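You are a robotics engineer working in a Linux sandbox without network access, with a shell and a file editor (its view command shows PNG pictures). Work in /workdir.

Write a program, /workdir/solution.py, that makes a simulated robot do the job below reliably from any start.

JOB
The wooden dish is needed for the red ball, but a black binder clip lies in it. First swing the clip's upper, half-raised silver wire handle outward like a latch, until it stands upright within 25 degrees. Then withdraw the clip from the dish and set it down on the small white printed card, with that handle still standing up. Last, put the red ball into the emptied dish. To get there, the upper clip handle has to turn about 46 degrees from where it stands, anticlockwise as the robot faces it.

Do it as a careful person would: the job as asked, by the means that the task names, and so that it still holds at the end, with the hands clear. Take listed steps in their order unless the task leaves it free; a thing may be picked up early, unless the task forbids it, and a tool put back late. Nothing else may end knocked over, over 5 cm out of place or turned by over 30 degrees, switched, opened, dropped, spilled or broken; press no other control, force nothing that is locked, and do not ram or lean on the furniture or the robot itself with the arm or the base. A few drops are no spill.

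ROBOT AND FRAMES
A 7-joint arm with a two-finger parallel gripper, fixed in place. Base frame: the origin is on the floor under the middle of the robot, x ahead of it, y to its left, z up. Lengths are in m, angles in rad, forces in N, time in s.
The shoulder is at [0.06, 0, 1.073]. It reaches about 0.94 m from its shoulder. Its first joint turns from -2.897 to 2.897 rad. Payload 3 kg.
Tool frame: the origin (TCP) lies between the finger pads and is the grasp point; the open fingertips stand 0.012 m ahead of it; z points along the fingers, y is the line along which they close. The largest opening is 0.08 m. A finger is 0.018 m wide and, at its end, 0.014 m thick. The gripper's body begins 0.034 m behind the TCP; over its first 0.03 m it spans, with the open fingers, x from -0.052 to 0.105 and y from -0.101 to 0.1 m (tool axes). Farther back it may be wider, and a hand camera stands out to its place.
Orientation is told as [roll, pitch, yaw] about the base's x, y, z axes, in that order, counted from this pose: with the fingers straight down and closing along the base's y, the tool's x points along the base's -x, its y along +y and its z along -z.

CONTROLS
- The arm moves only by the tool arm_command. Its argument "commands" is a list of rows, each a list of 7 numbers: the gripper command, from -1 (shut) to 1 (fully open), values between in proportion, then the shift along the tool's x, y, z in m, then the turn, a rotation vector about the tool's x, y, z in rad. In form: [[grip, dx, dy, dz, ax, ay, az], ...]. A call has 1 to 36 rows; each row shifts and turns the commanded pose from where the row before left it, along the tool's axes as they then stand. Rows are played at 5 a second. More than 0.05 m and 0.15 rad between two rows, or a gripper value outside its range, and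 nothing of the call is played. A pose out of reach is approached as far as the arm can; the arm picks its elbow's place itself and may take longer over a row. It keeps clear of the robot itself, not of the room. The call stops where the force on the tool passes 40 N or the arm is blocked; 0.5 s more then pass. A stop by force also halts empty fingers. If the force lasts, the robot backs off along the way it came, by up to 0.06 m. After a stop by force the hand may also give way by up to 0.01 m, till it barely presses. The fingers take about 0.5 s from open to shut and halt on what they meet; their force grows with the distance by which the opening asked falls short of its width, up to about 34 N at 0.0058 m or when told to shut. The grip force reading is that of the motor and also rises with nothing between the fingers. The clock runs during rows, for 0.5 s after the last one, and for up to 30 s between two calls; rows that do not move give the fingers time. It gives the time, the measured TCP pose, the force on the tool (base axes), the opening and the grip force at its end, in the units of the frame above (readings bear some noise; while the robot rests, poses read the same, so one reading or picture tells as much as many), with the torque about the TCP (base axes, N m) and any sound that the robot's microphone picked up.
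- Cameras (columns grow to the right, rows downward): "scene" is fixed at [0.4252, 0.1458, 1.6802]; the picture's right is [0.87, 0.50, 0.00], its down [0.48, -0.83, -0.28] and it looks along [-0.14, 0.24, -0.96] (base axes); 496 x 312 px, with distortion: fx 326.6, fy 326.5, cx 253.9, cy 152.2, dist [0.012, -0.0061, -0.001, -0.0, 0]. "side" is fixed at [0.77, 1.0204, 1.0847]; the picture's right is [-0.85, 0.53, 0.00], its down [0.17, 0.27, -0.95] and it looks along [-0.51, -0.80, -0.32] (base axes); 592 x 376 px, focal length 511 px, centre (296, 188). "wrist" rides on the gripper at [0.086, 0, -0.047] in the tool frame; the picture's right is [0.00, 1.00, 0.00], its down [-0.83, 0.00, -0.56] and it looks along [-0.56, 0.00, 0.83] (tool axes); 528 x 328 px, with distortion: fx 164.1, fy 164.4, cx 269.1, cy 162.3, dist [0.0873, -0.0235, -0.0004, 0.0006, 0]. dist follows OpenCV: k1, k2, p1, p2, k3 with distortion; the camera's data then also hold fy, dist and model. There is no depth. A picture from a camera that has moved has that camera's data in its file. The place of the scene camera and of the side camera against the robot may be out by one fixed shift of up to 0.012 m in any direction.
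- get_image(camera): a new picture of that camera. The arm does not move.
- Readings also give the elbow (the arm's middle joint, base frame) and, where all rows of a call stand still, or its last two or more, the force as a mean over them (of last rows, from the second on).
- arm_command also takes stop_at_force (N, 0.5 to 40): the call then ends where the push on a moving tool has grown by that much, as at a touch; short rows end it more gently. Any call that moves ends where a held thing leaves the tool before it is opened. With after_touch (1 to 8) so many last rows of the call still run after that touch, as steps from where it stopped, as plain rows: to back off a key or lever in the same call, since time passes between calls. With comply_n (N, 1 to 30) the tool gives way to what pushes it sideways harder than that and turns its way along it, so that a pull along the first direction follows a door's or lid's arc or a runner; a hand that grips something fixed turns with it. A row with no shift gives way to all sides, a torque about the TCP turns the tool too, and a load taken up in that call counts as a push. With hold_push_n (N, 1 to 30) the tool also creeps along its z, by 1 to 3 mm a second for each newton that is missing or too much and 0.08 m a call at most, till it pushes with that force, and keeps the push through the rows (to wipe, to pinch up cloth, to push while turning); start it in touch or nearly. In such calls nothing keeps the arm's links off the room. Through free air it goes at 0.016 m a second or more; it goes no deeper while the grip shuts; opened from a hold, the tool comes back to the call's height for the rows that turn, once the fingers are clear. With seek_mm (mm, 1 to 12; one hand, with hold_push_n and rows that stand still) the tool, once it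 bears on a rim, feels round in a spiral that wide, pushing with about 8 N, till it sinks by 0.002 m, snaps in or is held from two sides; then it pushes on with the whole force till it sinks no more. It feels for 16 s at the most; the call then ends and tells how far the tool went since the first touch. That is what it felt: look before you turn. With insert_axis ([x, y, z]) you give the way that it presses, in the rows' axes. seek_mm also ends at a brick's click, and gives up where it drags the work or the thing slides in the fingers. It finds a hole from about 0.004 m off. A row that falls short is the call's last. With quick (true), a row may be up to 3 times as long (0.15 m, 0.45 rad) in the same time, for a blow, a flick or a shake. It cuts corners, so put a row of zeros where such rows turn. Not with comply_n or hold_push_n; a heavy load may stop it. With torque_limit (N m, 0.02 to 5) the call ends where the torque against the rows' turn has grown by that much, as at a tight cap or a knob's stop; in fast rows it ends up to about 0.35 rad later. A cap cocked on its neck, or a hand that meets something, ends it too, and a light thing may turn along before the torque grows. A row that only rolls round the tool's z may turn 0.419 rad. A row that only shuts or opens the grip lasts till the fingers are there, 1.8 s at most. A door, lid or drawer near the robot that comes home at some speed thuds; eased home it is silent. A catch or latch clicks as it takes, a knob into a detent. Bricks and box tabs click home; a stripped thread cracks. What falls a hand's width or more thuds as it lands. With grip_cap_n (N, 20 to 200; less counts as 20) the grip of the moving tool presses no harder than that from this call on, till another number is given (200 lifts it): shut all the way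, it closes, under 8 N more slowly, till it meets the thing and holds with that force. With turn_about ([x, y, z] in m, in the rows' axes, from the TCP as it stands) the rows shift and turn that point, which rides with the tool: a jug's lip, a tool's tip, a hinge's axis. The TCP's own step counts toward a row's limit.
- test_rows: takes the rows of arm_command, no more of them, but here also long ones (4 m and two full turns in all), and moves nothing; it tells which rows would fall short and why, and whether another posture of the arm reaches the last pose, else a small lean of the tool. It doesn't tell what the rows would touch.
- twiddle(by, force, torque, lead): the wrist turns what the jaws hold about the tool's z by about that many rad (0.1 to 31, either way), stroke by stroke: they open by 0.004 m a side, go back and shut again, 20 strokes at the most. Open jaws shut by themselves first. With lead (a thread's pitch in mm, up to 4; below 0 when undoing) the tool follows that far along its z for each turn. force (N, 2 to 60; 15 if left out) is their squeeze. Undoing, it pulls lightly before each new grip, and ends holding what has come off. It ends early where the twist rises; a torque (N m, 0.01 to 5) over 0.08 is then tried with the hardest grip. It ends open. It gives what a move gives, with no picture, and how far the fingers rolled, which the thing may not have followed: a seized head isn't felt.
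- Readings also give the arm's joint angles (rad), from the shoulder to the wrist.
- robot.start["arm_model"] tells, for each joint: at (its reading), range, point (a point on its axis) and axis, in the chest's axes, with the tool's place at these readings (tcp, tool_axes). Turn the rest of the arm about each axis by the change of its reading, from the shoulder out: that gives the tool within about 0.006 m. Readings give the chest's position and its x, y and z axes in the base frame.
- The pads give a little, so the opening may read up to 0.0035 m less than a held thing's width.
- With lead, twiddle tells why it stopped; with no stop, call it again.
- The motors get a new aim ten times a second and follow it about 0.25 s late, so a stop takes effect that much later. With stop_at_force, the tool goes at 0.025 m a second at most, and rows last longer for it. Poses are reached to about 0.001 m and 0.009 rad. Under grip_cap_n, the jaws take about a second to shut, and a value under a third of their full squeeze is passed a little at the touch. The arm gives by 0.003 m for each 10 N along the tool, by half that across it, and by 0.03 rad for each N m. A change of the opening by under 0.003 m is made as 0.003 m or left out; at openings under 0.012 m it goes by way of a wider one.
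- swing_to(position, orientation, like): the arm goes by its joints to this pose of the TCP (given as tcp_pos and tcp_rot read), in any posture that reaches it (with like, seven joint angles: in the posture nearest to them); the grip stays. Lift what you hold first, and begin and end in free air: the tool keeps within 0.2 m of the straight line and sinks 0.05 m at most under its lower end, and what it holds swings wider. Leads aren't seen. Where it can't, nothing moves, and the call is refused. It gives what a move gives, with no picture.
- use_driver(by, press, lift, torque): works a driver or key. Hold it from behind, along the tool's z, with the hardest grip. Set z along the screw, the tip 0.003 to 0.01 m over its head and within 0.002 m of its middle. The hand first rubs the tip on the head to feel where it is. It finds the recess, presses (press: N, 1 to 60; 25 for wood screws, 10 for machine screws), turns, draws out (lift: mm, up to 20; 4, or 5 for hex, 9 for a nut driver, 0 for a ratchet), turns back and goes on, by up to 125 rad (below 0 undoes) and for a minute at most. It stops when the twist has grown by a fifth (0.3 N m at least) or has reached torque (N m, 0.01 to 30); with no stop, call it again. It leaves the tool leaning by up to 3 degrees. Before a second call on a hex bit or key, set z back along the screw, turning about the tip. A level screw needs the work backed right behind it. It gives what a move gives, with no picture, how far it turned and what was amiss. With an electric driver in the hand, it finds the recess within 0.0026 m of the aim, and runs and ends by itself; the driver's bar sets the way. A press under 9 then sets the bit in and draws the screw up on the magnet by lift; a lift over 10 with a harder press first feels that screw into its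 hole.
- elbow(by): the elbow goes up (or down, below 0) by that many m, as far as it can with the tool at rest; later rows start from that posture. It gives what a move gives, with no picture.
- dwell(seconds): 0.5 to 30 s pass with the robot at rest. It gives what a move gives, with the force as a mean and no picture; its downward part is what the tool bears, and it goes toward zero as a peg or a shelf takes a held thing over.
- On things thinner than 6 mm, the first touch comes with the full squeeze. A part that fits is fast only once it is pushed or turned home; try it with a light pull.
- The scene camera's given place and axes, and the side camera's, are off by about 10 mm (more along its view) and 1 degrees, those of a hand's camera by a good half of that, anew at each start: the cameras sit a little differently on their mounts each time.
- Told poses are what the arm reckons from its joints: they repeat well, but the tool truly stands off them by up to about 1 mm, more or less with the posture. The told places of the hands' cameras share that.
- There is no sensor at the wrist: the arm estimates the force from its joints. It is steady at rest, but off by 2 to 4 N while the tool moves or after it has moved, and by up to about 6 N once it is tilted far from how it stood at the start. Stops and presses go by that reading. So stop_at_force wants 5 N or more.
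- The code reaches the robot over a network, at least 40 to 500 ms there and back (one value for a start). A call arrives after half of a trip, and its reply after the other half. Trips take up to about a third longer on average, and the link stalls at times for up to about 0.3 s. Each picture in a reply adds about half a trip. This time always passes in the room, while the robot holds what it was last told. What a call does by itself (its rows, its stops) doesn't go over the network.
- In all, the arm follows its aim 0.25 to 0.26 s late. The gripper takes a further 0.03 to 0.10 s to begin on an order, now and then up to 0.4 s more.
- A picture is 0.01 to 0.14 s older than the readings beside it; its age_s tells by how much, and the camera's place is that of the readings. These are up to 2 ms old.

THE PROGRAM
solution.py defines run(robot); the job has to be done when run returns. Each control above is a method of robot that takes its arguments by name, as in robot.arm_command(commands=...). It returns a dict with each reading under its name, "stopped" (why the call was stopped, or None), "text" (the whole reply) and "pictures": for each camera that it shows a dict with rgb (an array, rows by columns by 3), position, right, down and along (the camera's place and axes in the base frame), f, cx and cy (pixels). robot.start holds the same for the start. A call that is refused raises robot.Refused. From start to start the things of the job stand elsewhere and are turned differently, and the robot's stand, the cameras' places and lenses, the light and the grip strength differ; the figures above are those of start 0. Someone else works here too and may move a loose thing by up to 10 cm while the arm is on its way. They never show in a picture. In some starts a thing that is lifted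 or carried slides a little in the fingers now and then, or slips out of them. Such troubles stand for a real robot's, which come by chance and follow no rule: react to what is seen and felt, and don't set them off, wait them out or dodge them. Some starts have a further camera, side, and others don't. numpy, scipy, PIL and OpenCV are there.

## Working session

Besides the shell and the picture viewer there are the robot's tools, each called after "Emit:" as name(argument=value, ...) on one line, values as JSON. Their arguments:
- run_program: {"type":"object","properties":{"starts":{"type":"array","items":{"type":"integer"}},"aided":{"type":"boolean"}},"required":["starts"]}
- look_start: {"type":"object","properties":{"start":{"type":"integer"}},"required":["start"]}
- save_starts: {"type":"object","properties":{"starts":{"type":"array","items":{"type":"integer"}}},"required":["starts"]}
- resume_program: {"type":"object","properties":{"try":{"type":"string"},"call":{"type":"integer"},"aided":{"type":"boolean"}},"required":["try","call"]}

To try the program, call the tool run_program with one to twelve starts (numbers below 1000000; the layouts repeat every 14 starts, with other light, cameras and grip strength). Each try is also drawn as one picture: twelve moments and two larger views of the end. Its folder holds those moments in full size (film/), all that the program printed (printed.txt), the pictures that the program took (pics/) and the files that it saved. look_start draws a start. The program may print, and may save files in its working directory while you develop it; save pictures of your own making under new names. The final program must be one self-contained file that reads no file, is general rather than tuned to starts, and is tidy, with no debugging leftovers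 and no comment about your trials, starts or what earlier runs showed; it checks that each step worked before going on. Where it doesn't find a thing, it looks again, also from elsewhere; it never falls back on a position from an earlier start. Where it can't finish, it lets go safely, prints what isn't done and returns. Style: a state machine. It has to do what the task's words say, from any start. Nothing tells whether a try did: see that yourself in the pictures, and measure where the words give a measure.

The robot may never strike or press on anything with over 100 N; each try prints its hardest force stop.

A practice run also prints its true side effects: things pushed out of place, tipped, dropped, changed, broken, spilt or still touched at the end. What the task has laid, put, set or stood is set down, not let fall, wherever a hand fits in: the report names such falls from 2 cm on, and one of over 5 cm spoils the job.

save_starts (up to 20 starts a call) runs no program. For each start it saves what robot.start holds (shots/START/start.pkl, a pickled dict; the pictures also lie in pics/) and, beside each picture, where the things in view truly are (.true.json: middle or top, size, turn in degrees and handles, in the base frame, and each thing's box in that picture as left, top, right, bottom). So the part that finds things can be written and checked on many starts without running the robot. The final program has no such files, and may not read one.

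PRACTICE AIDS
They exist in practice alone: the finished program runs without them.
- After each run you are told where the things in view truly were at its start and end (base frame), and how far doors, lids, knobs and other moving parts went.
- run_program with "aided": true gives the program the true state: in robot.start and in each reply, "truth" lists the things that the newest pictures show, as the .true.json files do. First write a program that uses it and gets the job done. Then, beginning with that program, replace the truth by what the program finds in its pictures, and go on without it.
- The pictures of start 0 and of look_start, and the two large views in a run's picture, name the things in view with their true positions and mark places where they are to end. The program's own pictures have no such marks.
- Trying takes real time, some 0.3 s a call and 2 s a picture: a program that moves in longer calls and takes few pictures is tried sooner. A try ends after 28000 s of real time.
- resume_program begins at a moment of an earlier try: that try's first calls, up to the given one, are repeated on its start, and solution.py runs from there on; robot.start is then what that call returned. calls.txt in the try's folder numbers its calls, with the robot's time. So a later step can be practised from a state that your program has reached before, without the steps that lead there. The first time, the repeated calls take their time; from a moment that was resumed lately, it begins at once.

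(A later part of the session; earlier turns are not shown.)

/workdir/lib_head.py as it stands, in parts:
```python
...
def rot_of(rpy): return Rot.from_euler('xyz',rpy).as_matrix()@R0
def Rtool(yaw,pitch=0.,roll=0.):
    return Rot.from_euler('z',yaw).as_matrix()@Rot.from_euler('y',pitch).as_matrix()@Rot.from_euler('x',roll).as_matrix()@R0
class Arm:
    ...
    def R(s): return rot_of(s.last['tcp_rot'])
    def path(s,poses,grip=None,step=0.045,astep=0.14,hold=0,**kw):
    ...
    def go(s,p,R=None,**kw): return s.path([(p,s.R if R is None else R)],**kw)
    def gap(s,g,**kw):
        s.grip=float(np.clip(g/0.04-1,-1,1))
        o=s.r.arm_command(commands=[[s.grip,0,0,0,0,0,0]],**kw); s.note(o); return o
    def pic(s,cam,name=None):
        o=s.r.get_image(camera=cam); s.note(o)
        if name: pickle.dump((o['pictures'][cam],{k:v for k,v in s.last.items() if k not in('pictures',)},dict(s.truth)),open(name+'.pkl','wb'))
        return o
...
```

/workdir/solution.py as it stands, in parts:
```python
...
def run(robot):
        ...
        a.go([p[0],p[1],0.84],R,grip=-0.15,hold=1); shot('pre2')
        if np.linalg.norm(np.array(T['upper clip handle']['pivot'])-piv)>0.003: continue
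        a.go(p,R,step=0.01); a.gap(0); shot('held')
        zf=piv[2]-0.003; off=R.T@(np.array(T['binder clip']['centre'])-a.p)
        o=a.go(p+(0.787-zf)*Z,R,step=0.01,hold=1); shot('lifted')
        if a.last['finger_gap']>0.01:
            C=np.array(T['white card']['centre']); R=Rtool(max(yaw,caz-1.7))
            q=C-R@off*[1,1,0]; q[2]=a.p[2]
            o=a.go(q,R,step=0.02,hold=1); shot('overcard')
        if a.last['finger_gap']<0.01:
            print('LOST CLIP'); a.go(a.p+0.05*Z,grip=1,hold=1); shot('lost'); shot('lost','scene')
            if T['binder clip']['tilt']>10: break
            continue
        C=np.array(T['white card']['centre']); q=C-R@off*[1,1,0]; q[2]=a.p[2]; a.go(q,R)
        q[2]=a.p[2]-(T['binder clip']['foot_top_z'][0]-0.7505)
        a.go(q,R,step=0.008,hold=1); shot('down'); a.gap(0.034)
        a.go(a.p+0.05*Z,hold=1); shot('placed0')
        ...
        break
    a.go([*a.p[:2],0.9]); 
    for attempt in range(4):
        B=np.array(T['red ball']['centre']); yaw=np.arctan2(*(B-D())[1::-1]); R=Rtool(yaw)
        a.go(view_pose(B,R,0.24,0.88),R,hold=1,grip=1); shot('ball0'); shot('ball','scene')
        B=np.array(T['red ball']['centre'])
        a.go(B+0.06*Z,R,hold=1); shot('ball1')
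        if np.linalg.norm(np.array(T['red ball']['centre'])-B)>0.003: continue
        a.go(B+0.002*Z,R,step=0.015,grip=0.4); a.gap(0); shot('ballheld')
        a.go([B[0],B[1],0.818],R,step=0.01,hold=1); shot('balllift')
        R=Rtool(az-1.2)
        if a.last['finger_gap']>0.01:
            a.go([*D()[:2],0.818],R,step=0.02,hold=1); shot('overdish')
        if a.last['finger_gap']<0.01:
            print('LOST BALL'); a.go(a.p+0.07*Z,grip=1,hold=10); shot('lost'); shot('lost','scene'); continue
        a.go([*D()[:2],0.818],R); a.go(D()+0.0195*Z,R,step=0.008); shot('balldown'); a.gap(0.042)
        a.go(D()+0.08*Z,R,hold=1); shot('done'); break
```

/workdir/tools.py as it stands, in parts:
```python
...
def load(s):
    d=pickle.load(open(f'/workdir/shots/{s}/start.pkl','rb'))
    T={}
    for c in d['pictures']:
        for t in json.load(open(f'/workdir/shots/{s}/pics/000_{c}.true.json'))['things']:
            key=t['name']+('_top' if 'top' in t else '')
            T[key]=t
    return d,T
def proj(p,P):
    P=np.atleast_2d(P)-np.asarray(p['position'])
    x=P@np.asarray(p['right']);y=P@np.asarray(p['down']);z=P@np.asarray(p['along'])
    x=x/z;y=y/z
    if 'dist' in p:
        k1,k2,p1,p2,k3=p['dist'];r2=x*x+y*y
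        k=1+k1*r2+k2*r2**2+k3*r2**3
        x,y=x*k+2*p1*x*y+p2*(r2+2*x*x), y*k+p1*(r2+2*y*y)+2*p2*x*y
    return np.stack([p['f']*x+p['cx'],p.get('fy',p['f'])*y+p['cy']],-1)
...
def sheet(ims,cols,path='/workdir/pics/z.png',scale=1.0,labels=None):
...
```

View /workdir/pics/z.png

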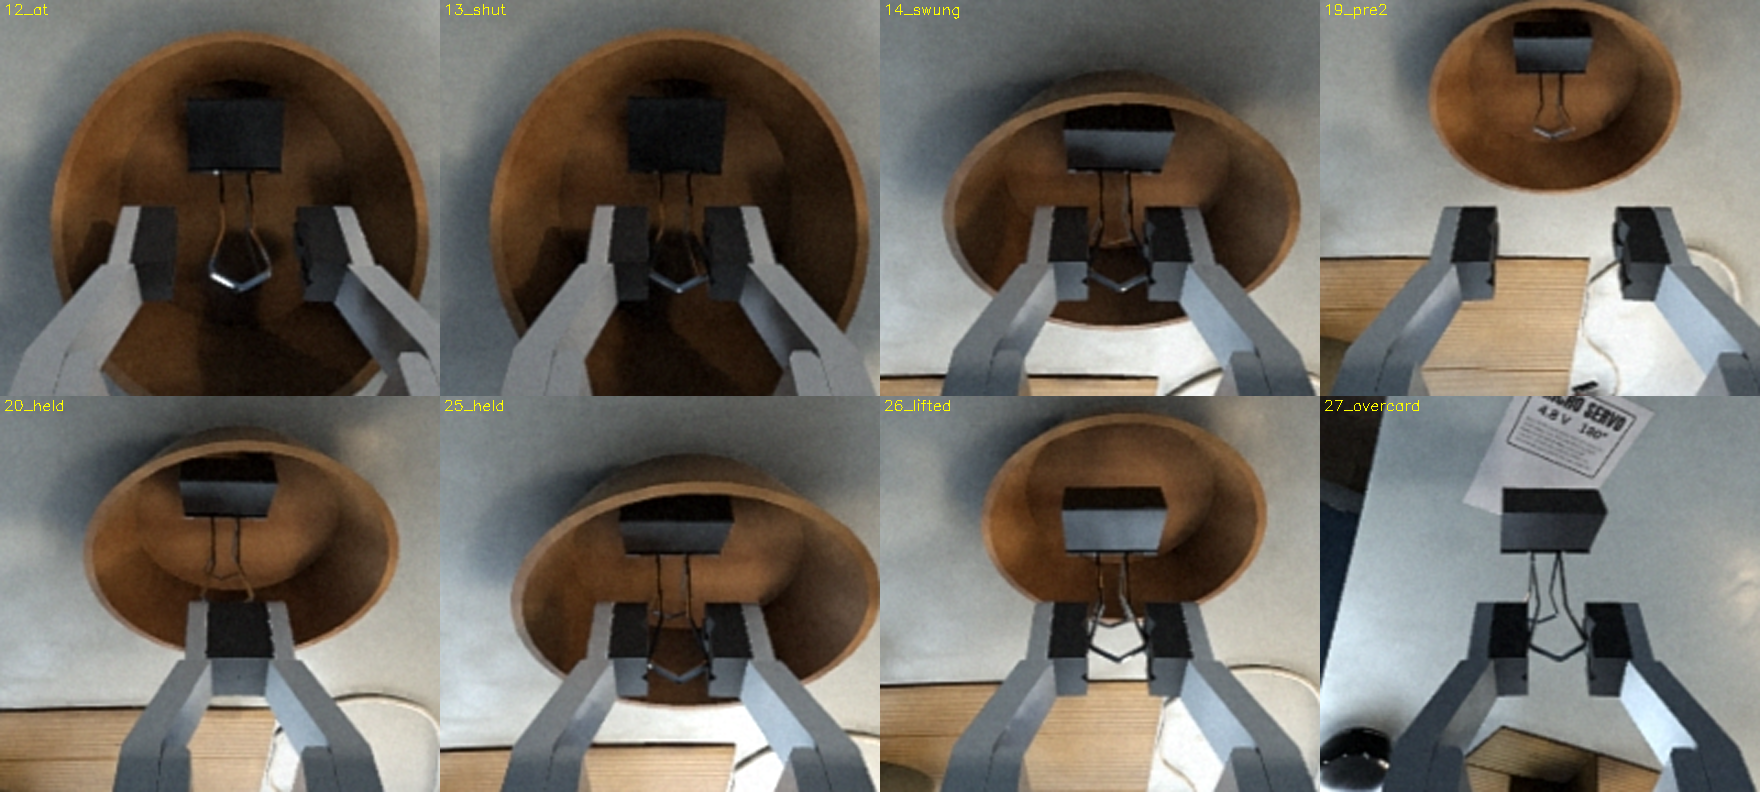

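```bash
cd /workdir; cat > slides.py <<'EOF'
import sys
from tools import *
from lib_head import rot_of
for run in sys.argv[1:]:
    out=[]
    for f in sorted(glob.glob(run+'/*.pkl')):
        tag=os.path.basename(f).split('_')[1]
        p,d,T=pickle.load(open(f,'rb')); R=rot_of(d['tcp_rot'])
        if tag in('held','lifted','overcard','down'):
            out.append(f"{tag}:{np.round(1000*R.T@(np.array(T['upper clip handle']['pivot'])-d['tcp_pos'])).astype(int)}t{T['binder clip']['tilt']}")
        if tag in('ballheld','balllift','overdish','balldown'):
            out.append(f"{tag}:{np.round(1000*R.T@(np.array(T['red ball']['centre'])-d['tcp_pos'])).astype(int)}")
    print(run[5:],' '.join(out).replace('  ',' '))
EOF
python3 slides.py runs/003* runs/004*
cat > exp2.py <<'EOF'
Z=np.array([0,0,1.])
def log(*a): print(*a,file=open('log.txt','a'))
def dirv(a): return np.array([np.cos(a),np.sin(a),0])
def run(robot):
    a=Arm(robot); T=a.truth; rad=np.radians
    def shot(tag):
        a.pic('wrist',tag); h=T['upper clip handle']; c=T['binder clip']
        log(tag,a.last['tcp_pos'],'q4',a.last['joint angles'][3],'q7',a.last['joint angles'][6],'gap',a.last['finger_gap'],a.last['grasp_force'],'F',a.last['wrist_force'],h['pivot'],h['now'],h['axis'],c['yaw'],c['tilt'])
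    D=np.array(T['wooden dish_top']['top'])
    a.go(D+[-0.05,-0.05,0.15],Rtool(-0.5)); shot('a')
    for k,(roll,r,ang1) in enumerate([(12,0.030,96),(12,0.030,50),(20,0.030,96),(20,0.030,50),(10,0.022,96)]):
        h=T['upper clip handle']; piv=np.array(h['pivot']); yaw=rad(T['binder clip']['yaw']+90); u=dirv(yaw)
        def pose(ang):
            return piv+r*(np.cos(ang)*u+np.sin(ang)*Z), Rtool(yaw,rad(92)-ang,rad(roll))
        a0=rad(h['now']+6); p,R=pose(a0)
        a.go(p-0.04*R[:,2],R,grip=-0.15); a.go(p,R,step=0.01,hold=1); shot(f'{k}at')
        a.gap(0,grip_cap_n=20); shot(f'{k}shut')
        a.path([pose(x) for x in np.linspace(a0,rad(ang1),12)[1:]],hold=1); shot(f'{k}swung')
        if ang1>90:
            p=a.p; a.go(p+0.035*Z,step=0.01); shot(f'{k}lift'); robot.dwell(seconds=8); shot(f'{k}wait'); a.go(p,step=0.01); shot(f'{k}down')
        a.gap(0.034); a.go(a.p-0.04*a.R[:,2]); shot(f'{k}off')
EOF
cat lib_head.py exp2.py > solution.py
```

```text
003_start1 held:[-3 0 31]t0 lifted:[-4 0 32]t1 overcard:[-3 0 32]t0 down:[-4 0 32]t2 ballheld:[0 0 2] balllift:[0 0 2] overdish:[0 0 3] balldown:[0 0 2]
003_start12 held:[-3 1 32]t0 lifted:[-2 0 32]t0 overcard:[-3 0 32]t0 down:[-2 0 32]t0 ballheld:[0 0 2] balllift:[0 0 2] overdish:[0 0 2] balldown:[0 0 2]
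004_start10 held:[ 3 -2 49]t0 lifted:[ 2 -3 63]t0 held:[ 4 0 30]t0 lifted:[-1 0 35]t9 overcard:[-1 -3 37]t7 down:[-1 -3 36]t7 ballheld:[0 0 2] balllift:[-1 0 2] overdish:[0 1 1] balldown:[0 0 2]
004_start11 held:[-4 0 31]t0 lifted:[-4 -1 31]t0 overcard:[-4 -1 31]t1 down:[-4 0 31]t0 ballheld:[0 0 2] balllift:[1 0 2] overdish:[1 0 1] balldown:[2 0 2]
004_start2 held:[-4 0 31]t1 lifted:[-4 1 32]t1 overcard:[-4 0 30]t0 down:[-3 0 31]t0 ballheld:[-1 0 2] balllift:[0 0 2] overdish:[0 0 2] balldown:[-1 0 2]
004_start3 held:[-3 1 30]t0 lifted:[-3 0 31]t0 overcard:[-4 0 31]t0 down:[-4 0 30]t0 ballheld:[0 0 2] balllift:[-1 0 2] overdish:[0 0 3] balldown:[0 0 3]
004_start4 held:[-1 0 31]t0 lifted:[-2 0 31]t1 overcard:[-2 0 31]t0 down:[-2 0 30]t0 ballheld:[-1 0 2] balllift:[-1 0 2] overdish:[-1 -1 2] balldown:[-1 0 3]
004_start5 held:[-1 0 31]t0 lifted:[-1 0 32]t1 overcard:[ 0 -1 32]t1 down:[-1 0 32]t0 ballheld:[-1 0 2] balllift:[-1 0 2] overdish:[-2 0 1] balldown:[0 1 1]
004_start6 held:[-3 0 31]t1 lifted:[-3 0 31]t1 overcard:[-3 0 31]t1 down:[-2 0 31]t0 ballheld:[0 0 2] balllift:[0 0 1] overdish:[0 0 1] balldown:[0 0 2]
004_start7 held:[-4 0 31]t0 lifted:[-4 1 32]t0 overcard:[-4 2 31]t2 down:[-4 2 31]t1 ballheld:[0 0 2] balllift:[-1 0 2] overdish:[0 0 4] balldown:[ 0 -1 4]
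004_start8 held:[-1 0 31]t0 lifted:[-1 0 32]t1 overcard:[-1 0 32]t0 down:[-1 0 31]t1 ballheld:[1 0 2] balllift:[1 0 2] overdish:[1 0 1] balldown:[2 0 1]
004_start9 held:[-2 0 31]t0 lifted:[-2 0 31]t1 overcard:[-2 0 31]t0 down:[-2 0 31]t1 ballheld:[0 0 2] balllift:[0 0 1] overdish:[0 0 3] balldown:[-1 0 3]
```

Emit:
run_program(starts=[24], aided=true)

```text
start 24: the program ran to its end; ended at 89 s after 70 calls; force stops 0; side effects: none; picture: runs/005_start24/film.png
truly, at the start (base frame, m): white card middle [0.124, 0.472, 0.75], turned 49.0 degrees; red ball middle [0.652, 0.276, 0.773], turned -135.0 degrees; wooden dish top [0.459, 0.7, 0.754], turned -135.0 degrees; computer mouse middle [0.343, 0.259, 0.766], turned -143.0 degrees; right mouse button middle [0.348, 0.231, 0.774], slid to -0.0 (shut 0.0, open 0.001); cardboard chute middle [0.424, 0.416, 0.792], turned -135.0 degrees; left mouse button middle [0.368, 0.247, 0.774], slid to -0.0 (shut 0.0, open 0.001)
truly, at the end (base frame, m): upper clip handle middle [0.456, 0.703, 0.775], turned to 89.2 degrees (shut 0.0, open 145.0); binder clip middle [0.453, 0.712, 0.76], turned -161.0 degrees; white card middle [0.124, 0.472, 0.75], turned 49.0 degrees; red ball middle [0.652, 0.276, 0.773], turned -135.0 degrees; wooden dish top [0.459, 0.694, 0.754], turned -136.0 degrees; binder clip jaw middle [0.453, 0.712, 0.761], turned to -0.0 degrees (shut 0.0, open 28.0); wooden dish middle [0.459, 0.694, 0.765], turned -136.0 degrees; lower clip handle middle [0.463, 0.683, 0.755], turned to 0.1 degrees (shut 0.0, open 176.0); cardboard chute middle [0.424, 0.416, 0.792], turned -135.0 degrees; white power cable middle [0.734, 0.579, 0.753]; cardboard sheet middle [0.57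, 0.382, 0.751], turned -137.0 degrees; duct tape roll middle [0.522, 0.335, 0.777], turned -135.0 degrees; marker pen middle [0.855, 0.7, 0.759], turned -65.0 degrees; lamp shade middle [0.722, 0.757, 1.127], turned to -0.0 degrees (shut 0.0, open -35.0); white power plug middle [0.776, 0.446, 0.763], turned -170.0 degrees; cross screwdriver middle [0.838, 0.888, 0.765], turned -132.0 degrees
truly, parts that move: right mouse button slides from 0 (shut) to 1 (open) mm: -0 at the start, -0 to -0 on the way, -0 at the end; left mouse button slides from 0 (shut) to 1 (open) mm: -0 at the start, -0 to -0 on the way, -0 at the end; binder clip jaw turns from 0 (shut) to 28 (open) degrees: -0 at the start, -0 to -0 on the way, -0 at the end; lamp shade turns from 0 (shut) to -35 (open) degrees: -0 at the start, -0 to -0 on the way, -0 at the end; upper clip handle turns from 0 (shut) to 145 (open) degrees: 44.3 at the start, 43.1 to 91.2 on the way, 89.2 at the end; lower clip handle turns from 0 (shut) to 176 (open) degrees: 0 at the start, 0 to 0.1 on the way, 0.1 at the end; mouse wheel turns from 0 (shut) to 360 (open) degrees: 0 at the start, 0 to 0 on the way, 0 at the end
```

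```bash
cd /workdir; cat runs/005_start24/log.txt
```

```text
a [0.4093, 0.65, 0.9043] q4 1.339 q7 1.653 gap 0.08 0.1 F [-0.7, -0.9, 0.6] [0.454, 0.706, 0.757] 44.3 [-0.71, -0.71, 0.0] -135.0 0
0at [0.4667, 0.6922, 0.7802] q4 1.196 q7 1.328 gap 0.0342 0.0 F [0.6, -0.1, 1.3] [0.454, 0.706, 0.757] 44.3 [-0.71, -0.71, 0.0] -135.0 0
0shut [0.4669, 0.6921, 0.7804] q4 1.196 q7 1.328 gap 0.0161 19.4 F [0.9, 0.1, 1.2] [0.453, 0.706, 0.757] 44.4 [-0.73, -0.69, 0.0] -137.0 0
0swung [0.4515, 0.7093, 0.7868] q4 1.004 q7 1.937 gap 0.0161 18.7 F [-1.0, -0.6, 1.4] [0.453, 0.706, 0.757] 89.7 [-0.72, -0.69, 0.0] -136.0 0
0lift [0.4518, 0.7093, 0.8217] q4 1.045 q7 1.93 gap 0.0161 18.6 F [0.3, -0.9, -0.5] [0.454, 0.706, 0.791] 89.6 [-0.72, -0.69, 0.0] -136.0 0
0wait [0.4518, 0.7093, 0.8217] q4 1.045 q7 1.93 gap 0.0161 18.6 F [0.3, -0.9, -0.5] [0.454, 0.706, 0.791] 89.3 [-0.72, -0.69, 0.0] -136.0 0
0down [0.452, 0.7088, 0.7869] q4 1.005 q7 1.936 gap 0.0161 19.2 F [0.1, -1.3, 1.1] [0.454, 0.706, 0.757] 89.6 [-0.72, -0.69, 0.0] -136.0 0
0off [0.444, 0.7051, 0.8255] q4 1.117 q7 1.939 gap 0.034 0.1 F [0.5, -1.8, 1.3] [0.454, 0.706, 0.757] 89.6 [-0.72, -0.69, 0.0] -136.0 0
1at [0.4513, 0.7084, 0.7868] q4 1.021 q7 1.95 gap 0.034 0.0 F [-0.1, -2.0, 0.0] [0.454, 0.706, 0.757] 89.6 [-0.72, -0.69, 0.0] -136.0 0
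1shut [0.4514, 0.7083, 0.7867] q4 1.021 q7 1.95 gap 0.016 20.3 F [-0.1, -2.0, -0.1] [0.453, 0.705, 0.757] 90.2 [-0.7, -0.71, -0.01] -135.0 1
1swung [0.4681, 0.6918, 0.7809] q4 1.201 q7 1.33 gap 0.016 19.6 F [-0.2, 0.7, -0.5] [0.454, 0.705, 0.757] 45.1 [-0.71, -0.71, -0.01] -135.0 1
1off [0.4789, 0.6683, 0.8086] q4 1.323 q7 1.307 gap 0.034 0.0 F [0.2, 0.8, -0.2] [0.454, 0.705, 0.757] 45.1 [-0.71, -0.71, 0.0] -135.0 0
2at [0.4669, 0.6919, 0.7805] q4 1.319 q7 1.244 gap 0.0338 0.0 F [0.5, 0.5, 2.9] [0.454, 0.703, 0.761] 45.1 [-0.71, -0.69, -0.09] -136.0 6
2shut [0.4672, 0.692, 0.7794] q4 1.314 q7 1.25 gap 0.016 19.8 F [0.2, -0.6, 0.0] [0.458, 0.706, 0.757] 44.9 [-0.87, -0.49, -0.01] -151.0 1
2swung [0.451, 0.7065, 0.7877] q4 1.213 q7 1.913 gap 0.016 19.4 F [1.1, -2.6, 0.1] [0.457, 0.706, 0.76] 88.8 [-0.81, -0.54, -0.21] -146.0 12
2lift [0.4512, 0.7065, 0.8224] q4 1.251 q7 1.904 gap 0.016 19.2 F [-0.5, -1.2, -0.2] [0.457, 0.706, 0.795] 88.8 [-0.81, -0.54, -0.21] -146.0 12
2wait [0.4512, 0.7065, 0.8224] q4 1.251 q7 1.904 gap 0.016 19.2 F [-0.5, -1.2, -0.2] [0.457, 0.706, 0.794] 88.4 [-0.82, -0.54, -0.2] -147.0 12
2down [0.4519, 0.7068, 0.7879] q4 1.211 q7 1.911 gap 0.0158 19.1 F [0.2, -1.4, 0.8] [0.457, 0.706, 0.76] 88.9 [-0.82, -0.54, -0.2] -147.0 12
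2off [0.4394, 0.6991, 0.8255] q4 1.339 q7 1.868 gap 0.0338 0.2 F [-0.4, -2.0, 0.9] [0.456, 0.706, 0.757] 88.7 [-0.84, -0.54, 0.0] -148.0 0
3at [0.4552, 0.7081, 0.7865] q4 1.129 q7 2.011 gap 0.0338 0.1 F [-0.3, -0.4, 0.6] [0.456, 0.706, 0.757] 88.7 [-0.84, -0.54, 0.0] -148.0 0
3shut [0.4549, 0.7084, 0.7868] q4 1.131 q7 2.002 gap 0.0158 18.9 F [-1.2, -1.4, 3.4] [0.46, 0.709, 0.759] 91.2 [-0.74, -0.65, -0.17] -139.0 10
3swung [0.4662, 0.6892, 0.7809] q4 1.361 q7 1.096 gap 0.0158 18.9 F [0.5, 0.9, 3.8] [0.46, 0.707, 0.76] 45.4 [-0.84, -0.5, -0.22] -149.0 13
3off [0.4673, 0.6618, 0.8065] q4 1.51 q7 1.026 gap 0.0338 0.0 F [0.0, 1.8, 1.2] [0.455, 0.699, 0.757] 44.2 [-0.89, -0.46, 0.0] -152.0 0
4at [0.4633, 0.6863, 0.7752] q4 1.328 q7 1.269 gap 0.0336 0.0 F [0.0, -1.2, 3.1] [0.455, 0.699, 0.757] 44.1 [-0.89, -0.46, -0.01] -153.0 0
4shut [0.4625, 0.6859, 0.7736] q4 1.33 q7 1.262 gap 0.0118 16.8 F [-0.3, 0.6, 0.8] [0.458, 0.7, 0.758] 43.1 [-0.96, -0.29, -0.04] -163.0 2
4swung [0.4541, 0.7013, 0.7803] q4 0.892 q7 2.079 gap 0.0118 17.5 F [1.2, -1.9, 3.5] [0.457, 0.702, 0.759] 89.8 [-0.92, -0.36, -0.15] -159.0 9
4lift [0.4539, 0.7018, 0.8148] q4 0.946 q7 2.068 gap 0.0118 17.0 F [0.5, 0.0, 0.6] [0.457, 0.702, 0.793] 89.8 [-0.92, -0.35, -0.16] -159.0 9
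4wait [0.4539, 0.7018, 0.8148] q4 0.946 q7 2.068 gap 0.0118 17.0 F [0.5, 0.0, 0.6] [0.457, 0.702, 0.793] 89.5 [-0.93, -0.34, -0.16] -160.0 9
4down [0.4544, 0.7009, 0.7799] q4 0.899 q7 2.079 gap 0.0116 17.8 F [-1.2, -0.8, 1.7] [0.457, 0.701, 0.759] 89.3 [-0.93, -0.34, -0.16] -160.0 9
4off [0.4468, 0.7004, 0.819] q4 0.995 q7 2.072 gap 0.0336 0.1 F [0.6, -0.6, -0.1] [0.457, 0.701, 0.757] 89.2 [-0.94, -0.33, 0.0] -161.0 0
```

```bash
mkdir -p /workdir/src; cd /workdir
cat > src/10_view.py <<'EOF'
import cv2
import numpy as np
from scipy import ndimage, optimize
from scipy.spatial.transform import Rotation

rad = np.radians
UP = np.array([0.0, 0.0, 1.0])
FINGERS_DOWN = np.diag([-1.0, 1.0, -1.0])

# The hand, in tool axes (m).
CAMERA_AT = np.array([0.086, 0.0, -0.0477])
CAMERA_ALONG = np.array([-0.5624, 0.0, 0.8269])
FULL_OPENING = 0.08

# Sizes of the things (m).
DISH_RADIUS = 0.052
DISH_HEIGHT = 0.029
DISH_FLOOR = 0.004
DISH_WALL_SLOPE = rad(22)
BALL_RADIUS = 0.0167
CARD_HALF = np.array([0.036, 0.025])


# ---------------------------------------------------------------- geometry

def turn(vector):
    return Rotation.from_rotvec(vector).as_matrix()


def heading(angle):
    return np.array([np.cos(angle), np.sin(angle), 0.0])


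def azimuth(vector):
    return float(np.arctan2(vector[1], vector[0]))


def unit(vector):
    return vector / np.maximum(np.linalg.norm(vector, axis=-1, keepdims=True), 1e-12)


def level(vector):
    return np.asarray(vector) * [1.0, 1.0, 0.0]


def apart(a, b):
    """Horizontal distance."""
    return float(np.linalg.norm(level(np.asarray(a) - b)))


def wrap(angle, middle=0.0):
    return (angle - middle + np.pi) % (2 * np.pi) - np.pi + middle


def tool_axes(reading):
    return Rotation.from_euler("xyz", reading["tcp_rot"]).as_matrix() @ FINGERS_DOWN


# ---------------------------------------------------------------- pictures

class Mount:
    """How a camera truly sits, against the place that its pictures tell."""

    def __init__(self):
        self.error = np.zeros(6)   # shift and turn, in the camera's axes
        self.offsets = []          # told camera place minus the place that the TCP reading gives

    @property
    def offset(self):
        return level(np.mean(self.offsets, axis=0)) if self.offsets else np.zeros(3)


class View:
    """A picture with its camera model."""

    def __init__(self, picture, mount=None, reading=None):
        self.rgb = np.asarray(picture["rgb"], np.float32)[:, :, :3]
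        self.told_at = np.array(picture["position"], float)
        self.told_axes = np.array([picture[k] for k in ("right", "down", "along")], float).T
        self.focal = np.array([picture["f"], picture.get("fy", picture["f"])])
        self.middle = np.array([picture["cx"], picture["cy"]])
        self.dist = np.array(picture.get("dist", np.zeros(5)), float)
        self.mount = mount or Mount()
        self.hand = None
        if reading is not None:
            self.hand = np.array(reading["tcp_pos"]), tool_axes(reading), reading["finger_gap"]
            self.mount.offsets.append(self.told_at - self.hand[0] - self.hand[1] @ CAMERA_AT)
        self._pose_key = None

    def pose(self):
        key = self.mount.error.tobytes(), len(self.mount.offsets)
        if key != self._pose_key:
            at = self.told_at - self.mount.offset + self.told_axes @ self.mount.error[:3]
            self._pose_key, self._pose = key, (at, self.told_axes @ turn(self.mount.error[3:]))
        return self._pose

    @property
    def at(self):
        return self.pose()[0]

    def project(self, points):
        """Pixels of base-frame points; far outside the picture for what lies beside or behind."""
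        at, axes = self.pose()
        local = (np.asarray(points) - at) @ axes
        depth = np.maximum(local[..., 2], 1e-6)
        x, y = local[..., 0] / depth, local[..., 1] / depth
        r2 = np.minimum(x * x + y * y, 3.2)
        k1, k2, p1, p2, k3 = self.dist
        gain = 1 + r2 * (k1 + r2 * (k2 + r2 * k3))
        bent = np.stack([x * gain + 2 * p1 * x * y + p2 * (r2 + 2 * x * x),
                         y * gain + p1 * (r2 + 2 * y * y) + 2 * p2 * x * y], axis=-1)
        return np.where(r2[..., None] < 3.2, bent * self.focal + self.middle, -1e4)

    def rays(self, pixels):
        flat = ((np.asarray(pixels, float) - self.middle) / self.focal).reshape(-1, 1, 2)
        flat = cv2.undistortPoints(flat, np.eye(3), self.dist).reshape(np.shape(pixels))
        return unit(np.concatenate([flat, np.ones_like(flat[..., :1])], axis=-1) @ self.pose()[1].T)

    def on_plane(self, pixels, height):
        rays = self.rays(pixels)
        return self.at + rays * (height - self.at[2]) / np.minimum(rays[..., 2:], -1e-3)

    def in_frame(self, pixels, margin=2):
        size = np.array(self.rgb.shape[1::-1])
        return np.all((pixels >= margin) & (pixels <= size - 1 - margin), axis=-1)

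    def finger_mask(self):
        """Pixels that the fingers may cover."""
        mask = np.zeros(self.rgb.shape[:2], np.uint8)
        if self.hand is not None:
            tcp, axes, gap = self.hand
            for side in (-1, 1):
                for inner, outer, half, ends in ((0.0, 0.016, 0.011, (0.014, -0.010)),
                                                 (0.004, 0.028, 0.012, (-0.006, -0.04))):
                    box = [[x, side * (gap / 2 + y), z] for x in (-half, half) for y in (inner, outer) for z in ends]
                    pixels = self.project(tcp + np.array(box) @ axes.T)
                    cv2.fillConvexPoly(mask, cv2.convexHull(pixels[pixels[:, 0] > -1e3].astype(np.int32)), 1)
        return mask


def sample(image, pixels):
    """Values of an image at an array of pixel places."""
    pixels = np.asarray(pixels, np.float32)
    flat = pixels.reshape(-1, 2)
    count = len(flat)
    flat = np.concatenate([flat, np.zeros((-count % 1024, 2), np.float32)]).reshape(-1, 1024, 2)
    values = cv2.remap(image, flat, None, cv2.INTER_LINEAR, borderMode=cv2.BORDER_REPLICATE)
    return values.reshape((-1,) + image.shape[2:])[:count].reshape(pixels.shape[:-1] + image.shape[2:])


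class Plan:
    """A view laid flat on a level plane: a square grid round a middle point."""

    def __init__(self, view, middle, reach, cell):
        steps = np.arange(-round(reach / cell), round(reach / cell) + 1) * cell
        x, y = np.meshgrid(steps, steps)
        self.cell = cell
        self.points = np.stack([x, y, 0 * x], axis=-1) + middle
        pixels = view.project(self.points)
        self.rgb = sample(view.rgb, pixels)
        self.seen = view.in_frame(pixels) & (sample(view.finger_mask(), pixels) == 0)

    def shifted(self, image, dx, dy):
        """At each cell, the image's value (dx, dy) m from it."""
        shift = np.float32([[1, 0, -dx / self.cell], [0, 1, -dy / self.cell]])
        return cv2.warpAffine(image, shift, image.shape[1::-1], borderMode=cv2.BORDER_REPLICATE)


def blur(image, sigma):
    return cv2.GaussianBlur(image, (0, 0), sigma)


def woodiness(rgb):
    return (rgb[..., 0] - rgb[..., 2]) / (rgb[..., 0] + rgb[..., 2] + 12)


def edge_offsets(view, pixels, normals, span):
    """Where the colour changes from inside to outside, in pixels along each normal, and how much."""
    steps = np.arange(-span - 2, span + 2.01, 0.25)
    colours = sample(view.rgb, pixels[:, None] + steps[:, None] * normals[:, None])
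    return steps, colours
EOF
cat > src/20_dish.py <<'EOF'


# ---------------------------------------------------------------- the dish

def spot_dish(view, middle, reach):
    """The best wooden disc of the dish's size with its rim at the height of middle: (score, place)."""
    plan = Plan(view, middle, reach, 0.004)
    wood = blur(np.clip(woodiness(plan.rgb), -0.1, 0.45), 0.6)
    seen = plan.seen.astype(np.float32)
    score = np.zeros_like(wood)
    angles = np.arange(20) * np.pi / 10
    for angle in angles:
        def ring(image, radius):
            return plan.shifted(image, *(radius * heading(angle)[:2]))
        inside = np.minimum(ring(wood, DISH_RADIUS - 0.005), ring(wood, DISH_RADIUS - 0.013) + 0.1)
        outside = np.maximum(ring(wood, DISH_RADIUS + 0.006), ring(wood, DISH_RADIUS + 0.022) - 0.1)
        score += np.clip((inside - outside) / 0.35, -0.3, 1) * ring(seen, DISH_RADIUS + 0.006) / len(angles)
    best = np.unravel_index(np.argmax(score), score.shape)
    return float(score[best]), plan.points[best]


def rim_edge(view, rim, span):
    """Pixels on the dish's outline, sought within span pixels of where this rim would show."""
    out = np.array([heading(a) for a in np.arange(90) * np.pi / 45])
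    points = rim + DISH_RADIUS * out
    wall = out * np.cos(DISH_WALL_SLOPE) - UP * np.sin(DISH_WALL_SLOPE)
    pixels = view.project(points)
    along = unit(np.roll(pixels, -1, axis=0) - np.roll(pixels, 1, axis=0))
    normals = along[:, ::-1] * [1, -1]
    normals *= np.sign(np.sum(normals * (view.project(points + 0.002 * out) - pixels), axis=1))[:, None]
    steps = np.arange(-span - 3, span + 3.01, 0.25)
    colours = sample(view.rgb, pixels[:, None] + steps[:, None] * normals[:, None])
    wood = np.clip(woodiness(colours), -0.1, 0.4)
    drop = wood[:, :-16] - wood[:, 16:]
    coarse = np.argmax(ndimage.uniform_filter1d(drop, 5, axis=1), axis=1) + 8
    rows = np.arange(len(pixels))
    window = np.clip(coarse[:, None] + np.arange(-10, 11), 0, len(steps) - 1)
    near = colours[rows[:, None], window]
    change = near[:, -1] - near[:, 0]
    slope = np.einsum("nkc,nc->nk", ndimage.gaussian_filter1d(near, 2, axis=1, order=1, mode="nearest"), unit(change))
    weight = np.maximum(slope - 0.5 * slope.max(axis=1, keepdims=True), 1e-9)
    found = pixels + normals * ((weight * steps[window]).sum(axis=1) / weight.sum(axis=1))[:, None]
    good = (drop[rows, coarse - 8] > 0.12) & view.in_frame(found, 4) & (sample(view.finger_mask(), found) == 0)
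    return found[good & (np.sum(wall * unit(view.at - points), axis=1) < -0.03)]


def rim_misfit(view, pixels, rim, radius=DISH_RADIUS):
    """How many pixels each of these lies outside the rim's outline."""
    out = unit(view.on_plane(pixels, rim[2]) - rim)
    nearest = view.project(rim + radius * out)
    along = unit(view.project(rim + radius * (out + 0.01 * np.cross(UP, out))) - nearest)
    gap = pixels - nearest
    return gap[:, 1] * along[:, 0] - gap[:, 0] * along[:, 1]
EOF
cat > build.sh <<'EOF'
cd /workdir; cat src/[0-9]*.py > sol.py
EOF
sh build.sh; cat >> tools.py <<'EOF'
def pk(run,tag,cam='wrist',k=0):
    return pickle.load(open(sorted(glob.glob(f'/workdir/runs/{run}/*_{tag}_{cam}.pkl'))[k],'rb'))
RUNS=['003_start1','003_start12']+[f'004_start{i}' for i in range(2,12)]
np.set_printoptions(suppress=True,precision=2,linewidth=200)
def exact_dish(T):
    g=0.05/2**.5; o=np.array([0.4596,0.6293]); d=np.array(T['wooden dish_top']['top'][:2])
    return np.r_[o+np.round((d-o)/g)*g,0.779]
EOF
cat > t_dish.py <<'EOF'
from tools import *
from sol import *
import time
for s in range(14):
    d,T=load(s); D=exact_dish(T); out=[]
    for cam in ('scene','side'):
        v=View(d['pictures'][cam]); t=time.time()
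        res=[spot_dish(v,np.array([0.3,0.3,h]),0.7) for h in np.arange(0.55,1.0,0.03)]
        sc,p=max(res,key=lambda r:r[0])
        other=max([r[0] for r in res if np.linalg.norm(v.project(r[1])-v.project(D))>20]+[0])
        out.append(f'{cam} {sc:.2f} other {other:.2f} err {1000*(p-D)} {time.time()-t:.1f}s')
    print(s,*out)
EOF
python3 t_dish.py
```

```text
0 scene 0.76 other 0.29 err [-15.6  22.7 -49. ] 0.6s side 0.64 other 0.52 err [20.4 42.7 11. ] 0.6s
1 scene 0.93 other 0.39 err [-18.96   7.34 -19.  ] 0.5s side 0.71 other 0.35 err [  1.04  -8.66 -19.  ] 0.5s
2 scene 0.80 other 0.32 err [ 11.76  10.06 -19.  ] 0.6s side 0.76 other 0.46 err [  7.76 -13.94 -19.  ] 0.7s
3 scene 0.80 other 0.36 err [ 25.04   3.34 -49.  ] 0.7s side 0.73 other 0.48 err [ -2.96  -4.66 -19.  ] 0.7s
4 scene 0.79 other 0.34 err [-16.24  -5.94 -49.  ] 0.5s side 0.64 other 0.50 err [  3.76  -5.94 -19.  ] 0.6s
5 scene 0.93 other 0.35 err [ 19.11 -20.01 -49.  ] 0.6s side 0.73 other 0.34 err [ -0.89  -8.01 -19.  ] 0.6s
6 scene 0.78 other 0.30 err [ 11.11   7.99 -49.  ] 0.6s side 0.69 other 0.31 err [ 15.11 -24.01 -19.  ] 0.6s
7 scene 0.82 other 0.36 err [ 20.4   6.7 -49. ] 0.6s side 0.68 other 0.32 err [-3.6 18.7 11. ] 0.6s
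8 scene 0.73 other 0.41 err [  7.76  15.34 -19.  ] 0.6s side 0.68 other 0.46 err [15.76 11.34 11.  ] 0.6s
9 scene 0.91 other 0.33 err [ -8.89  19.99 -19.  ] 0.6s side 0.58 other 0.41 err [ 83.11 -12.01 -49.  ] 0.6s
10 scene 0.78 other 0.31 err [  8.4   19.99 -49.  ] 0.6s side 0.74 other 0.48 err [  8.4  -16.01 -19.  ] 0.6s
11 scene 0.76 other 0.36 err [-16.24   7.34 -19.  ] 0.5s side 0.73 other 0.33 err [ -0.24 -16.66 -19.  ] 0.5s
12 scene 0.89 other 0.33 err [  3.11 -13.3  -19.  ] 0.5s side 0.77 other 0.46 err [19.11 10.7  11.  ] 0.6s
13 scene 0.85 other 0.00 err [ 19.11  11.99 -49.  ] 0.6s side 0.67 other 0.45 err [19.11 11.99 11.  ] 0.6s
```

```bash
cd /workdir; cat > t_cal.py <<'EOF'
from tools import *
from sol import *
import sys
def views(run,tags,m=None):
    m=m or Mount(); V=[]
    for t in tags:
        p,d,T=pk(run,t); V.append(View(p,m,d))
    return V,m,T
def calib(V,m,D0,free_r=True,fixD=None):
    rims=[]
    for v in V:
        sc,p=spot_dish(v,D0,0.1); rims.append(p)
    x=np.r_[np.zeros(6),np.mean(rims,0),0,0]
    for it,span in enumerate((12,4,2)):
        E=[rim_edge(v,r,span) for v,r in zip(V,rims)]
        def res(x):
            m.error=x[:6]
            r=[(rim_misfit(v,e,x[6:9],DISH_RADIUS+x[9])+x[10])/0.5 for v,e in zip(V,E)]
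            return np.concatenate(r+[x[:3]/0.006,x[3:6]/0.01,[x[9]/(0.002 if free_r else 1e-6)],[x[10]/(1 if free_r else 1e-4)]]+([(x[6:9]-fixD)/1e-5] if fixD is not None else []))
        s=optimize.least_squares(res,x,loss='soft_l1',x_scale=[1e-3]*10+[1]); x=s.x; m.error=x[:6]
        rims=[x[6:9]]*len(V)
    return x,E,[rim_misfit(v,e,x[6:9],DISH_RADIUS+x[9])+x[10] for v,e in zip(V,E)]
if __name__=='__main__':
  for run in RUNS:
    V,m,T=views(run,[f'dish{i}' for i in range(8)]); D=exact_dish(T)
    x,E,r=calib(V,m,D+[0.01,0.01,-0.01])
    print(run[4:],'t',1000*x[:3],'w',np.degrees(x[3:6]),'D',1000*(x[6:9]-D),'r %.2f b %.2f'%(1000*x[9],x[10]),[len(e) for e in E],np.array([np.median(abs(q)) for q in r]))
EOF
time python3 t_cal.py
```

```text
start1 t [ 2.96  0.85 -8.72] w [-0.19 -0.33 -0.21] D [-0.42 -0.05 -0.22] r 0.18 b 1.39 [84, 90, 90, 71, 90, 78, 90, 90] [0.35 0.53 0.4  0.21 0.4  0.27 0.42 0.4 ]
start12 t [0.95 0.3  2.14] w [-0.53 -0.57 -1.14] D [-0.34 -0.06 -0.71] r -0.26 b 0.65 [88, 90, 90, 72, 90, 80, 90, 90] [0.41 0.42 0.47 0.3  0.33 0.29 0.51 0.3 ]
start2 t [-2.62  2.7  -2.51] w [-1.26 -1.03  0.3 ] D [-0.77 -0.05 -0.75] r 2.50 b 2.42 [90, 90, 90, 73, 90, 79, 90, 90] [0.45 0.7  0.45 0.25 0.3  0.21 0.37 0.37]
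start3 t [-2.26  2.17 -6.7 ] w [-0.55 -0.33  0.5 ] D [-0.6  -0.08 -0.66] r -0.05 b 1.30 [90, 90, 90, 71, 90, 77, 90, 90] [0.26 0.67 0.55 0.34 0.44 0.25 0.43 0.58]
start4 t [ 0.78 -3.18  6.81] w [-0.61 -0.24  0.72] D [-0.41 -0.13 -0.83] r 1.62 b 1.77 [84, 90, 90, 71, 90, 78, 90, 90] [0.36 0.46 0.35 0.26 0.2  0.29 0.23 0.26]
start5 t [-4.78 -1.99  4.07] w [-0.85  0.3  -0.89] D [-0.12 -0.3  -0.19] r 2.46 b 2.01 [85, 90, 90, 71, 90, 76, 90, 90] [0.41 0.31 0.35 0.28 0.27 0.34 0.48 0.34]Traceback (most recent call last):
  File "/workdir/t_cal.py", line 26, in <module>
    x,E,r=calib(V,m,D+[0.01,0.01,-0.01])
          ~~~~~^^^^^^^^^^^^^^^^^^^^^^^^^
  File "/workdir/t_cal.py", line 20, in calib
    s=optimize.least_squares(res,x,loss='soft_l1',x_scale=[1e-3]*10+[1]); x=s.x; m.error=x[:6]
    return func(*args, **kwargs)
    vector_fun = VectorFunction(
        fun_wrapped,
    ...<6 lines>...
        workers=workers
    )
    self._update_fun()
    ~~~~~~~~~~~~~~~~^^
    self.f = self.fun_wrapped(xp_copy(self.x))
             ~~~~~~~~~~~~~~~~^^^^^^^^^^^^^^^^^
    return np.atleast_1d(self.fun(x))
                         ~~~~~~~~^^^
    return self.f(x, *self.args, **self.kwargs)
           ~~~~~~^^^^^^^^^^^^^^^^^^^^^^^^^^^^^^
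  File "/workdir/t_cal.py", line 18, in res
    r=[(rim_misfit(v,e,x[6:9],DISH_RADIUS+x[9])+x[10])/0.5 for v,e in zip(V,E)]
        ~~~~~~~~~~^^^^^^^^^^^^^^^^^^^^^^^^^^^^^
  File "/workdir/sol.py", line 230, in rim_misfit
    out = unit(view.on_plane(pixels, rim[2]) - rim)
               ~~~~~~~~~~~~~^^^^^^^^^^^^^^^^
  File "/workdir/sol.py", line 120, in on_plane
    rays = self.rays(pixels)
  File "/workdir/sol.py", line 116, in rays
    flat = cv2.undistortPoints(flat, np.eye(3), self.dist).reshape(np.shape(pixels))
           ~~~~~~~~~~~~~~~~~~~^^^^^^^^^^^^^^^^^^^^^^^^^^^^
cv2.error: OpenCV(4.12.0) /io/opencv/modules/calib3d/src/undistort.dispatch.cpp:347: error: (-215:Assertion failed) CV_IS_MAT(_src) && CV_IS_MAT(_dst) && (_src->rows == 1 || _src->cols == 1) && (_dst->rows == 1 || _dst->cols == 1) && _src->cols + _src->rows - 1 == _dst->rows + _dst->cols - 1 && (CV_MAT_TYPE(_src->type) == CV_32FC2 || CV_MAT_TYPE(_src->type) == CV_64FC2) && (CV_MAT_TYPE(_dst->type) == CV_32FC2 || CV_MAT_TYPE(_dst->type) == CV_64FC2) in function 'cvUndistortPointsInternal'


real	0m4.292s
user	0m4.241s
sys	0m0.111s
```

```bash
cd /workdir; cat > t.py <<'EOF'
from t_cal import *
ims=[]
def crop(v,G,half,S):
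    c=v.project(G).astype(int); o=c-half
    im=cv2.copyMakeBorder(v.rgb.astype(np.uint8),200,200,200,200,0)[o[1]+200:o[1]+200+2*half,o[0]+200:o[0]+200+2*half]
    return cv2.resize(im,None,fx=S,fy=S,interpolation=cv2.INTER_CUBIC),(lambda p:tuple(np.round(((p-o)+.5)*S-.5).astype(int)))
if __name__=='__main__':
  for run,ks in (('004_start2',(1,3,6)),('004_start6',(0,1,2))):
    V,m,T=views(run,[f'dish{i}' for i in range(8)]); D=exact_dish(T)
    if run.endswith('2'): x,E,r=calib(V,m,D)
    else: print([ (round(spot_dish(v,D,0.1)[0],2)) for v in V]); E=None
    for k in ks:
        im,f=crop(V[k],D,75,4)
        if E:
            for e in E[k]: cv2.circle(im,f(e),1,(0,255,0),-1)
            for a in np.arange(0,6.28,0.05): cv2.circle(im,f(V[k].project(x[6:9]+0.052*heading(a))),1,(0,0,255),-1)
        ims.append(im)
  sheet(ims,3)
EOF
python3 t.py
```

```text
[0.81, 0.85, 0.9, 0.79, 0.85, 0.86, 0.86, 0.83]
```

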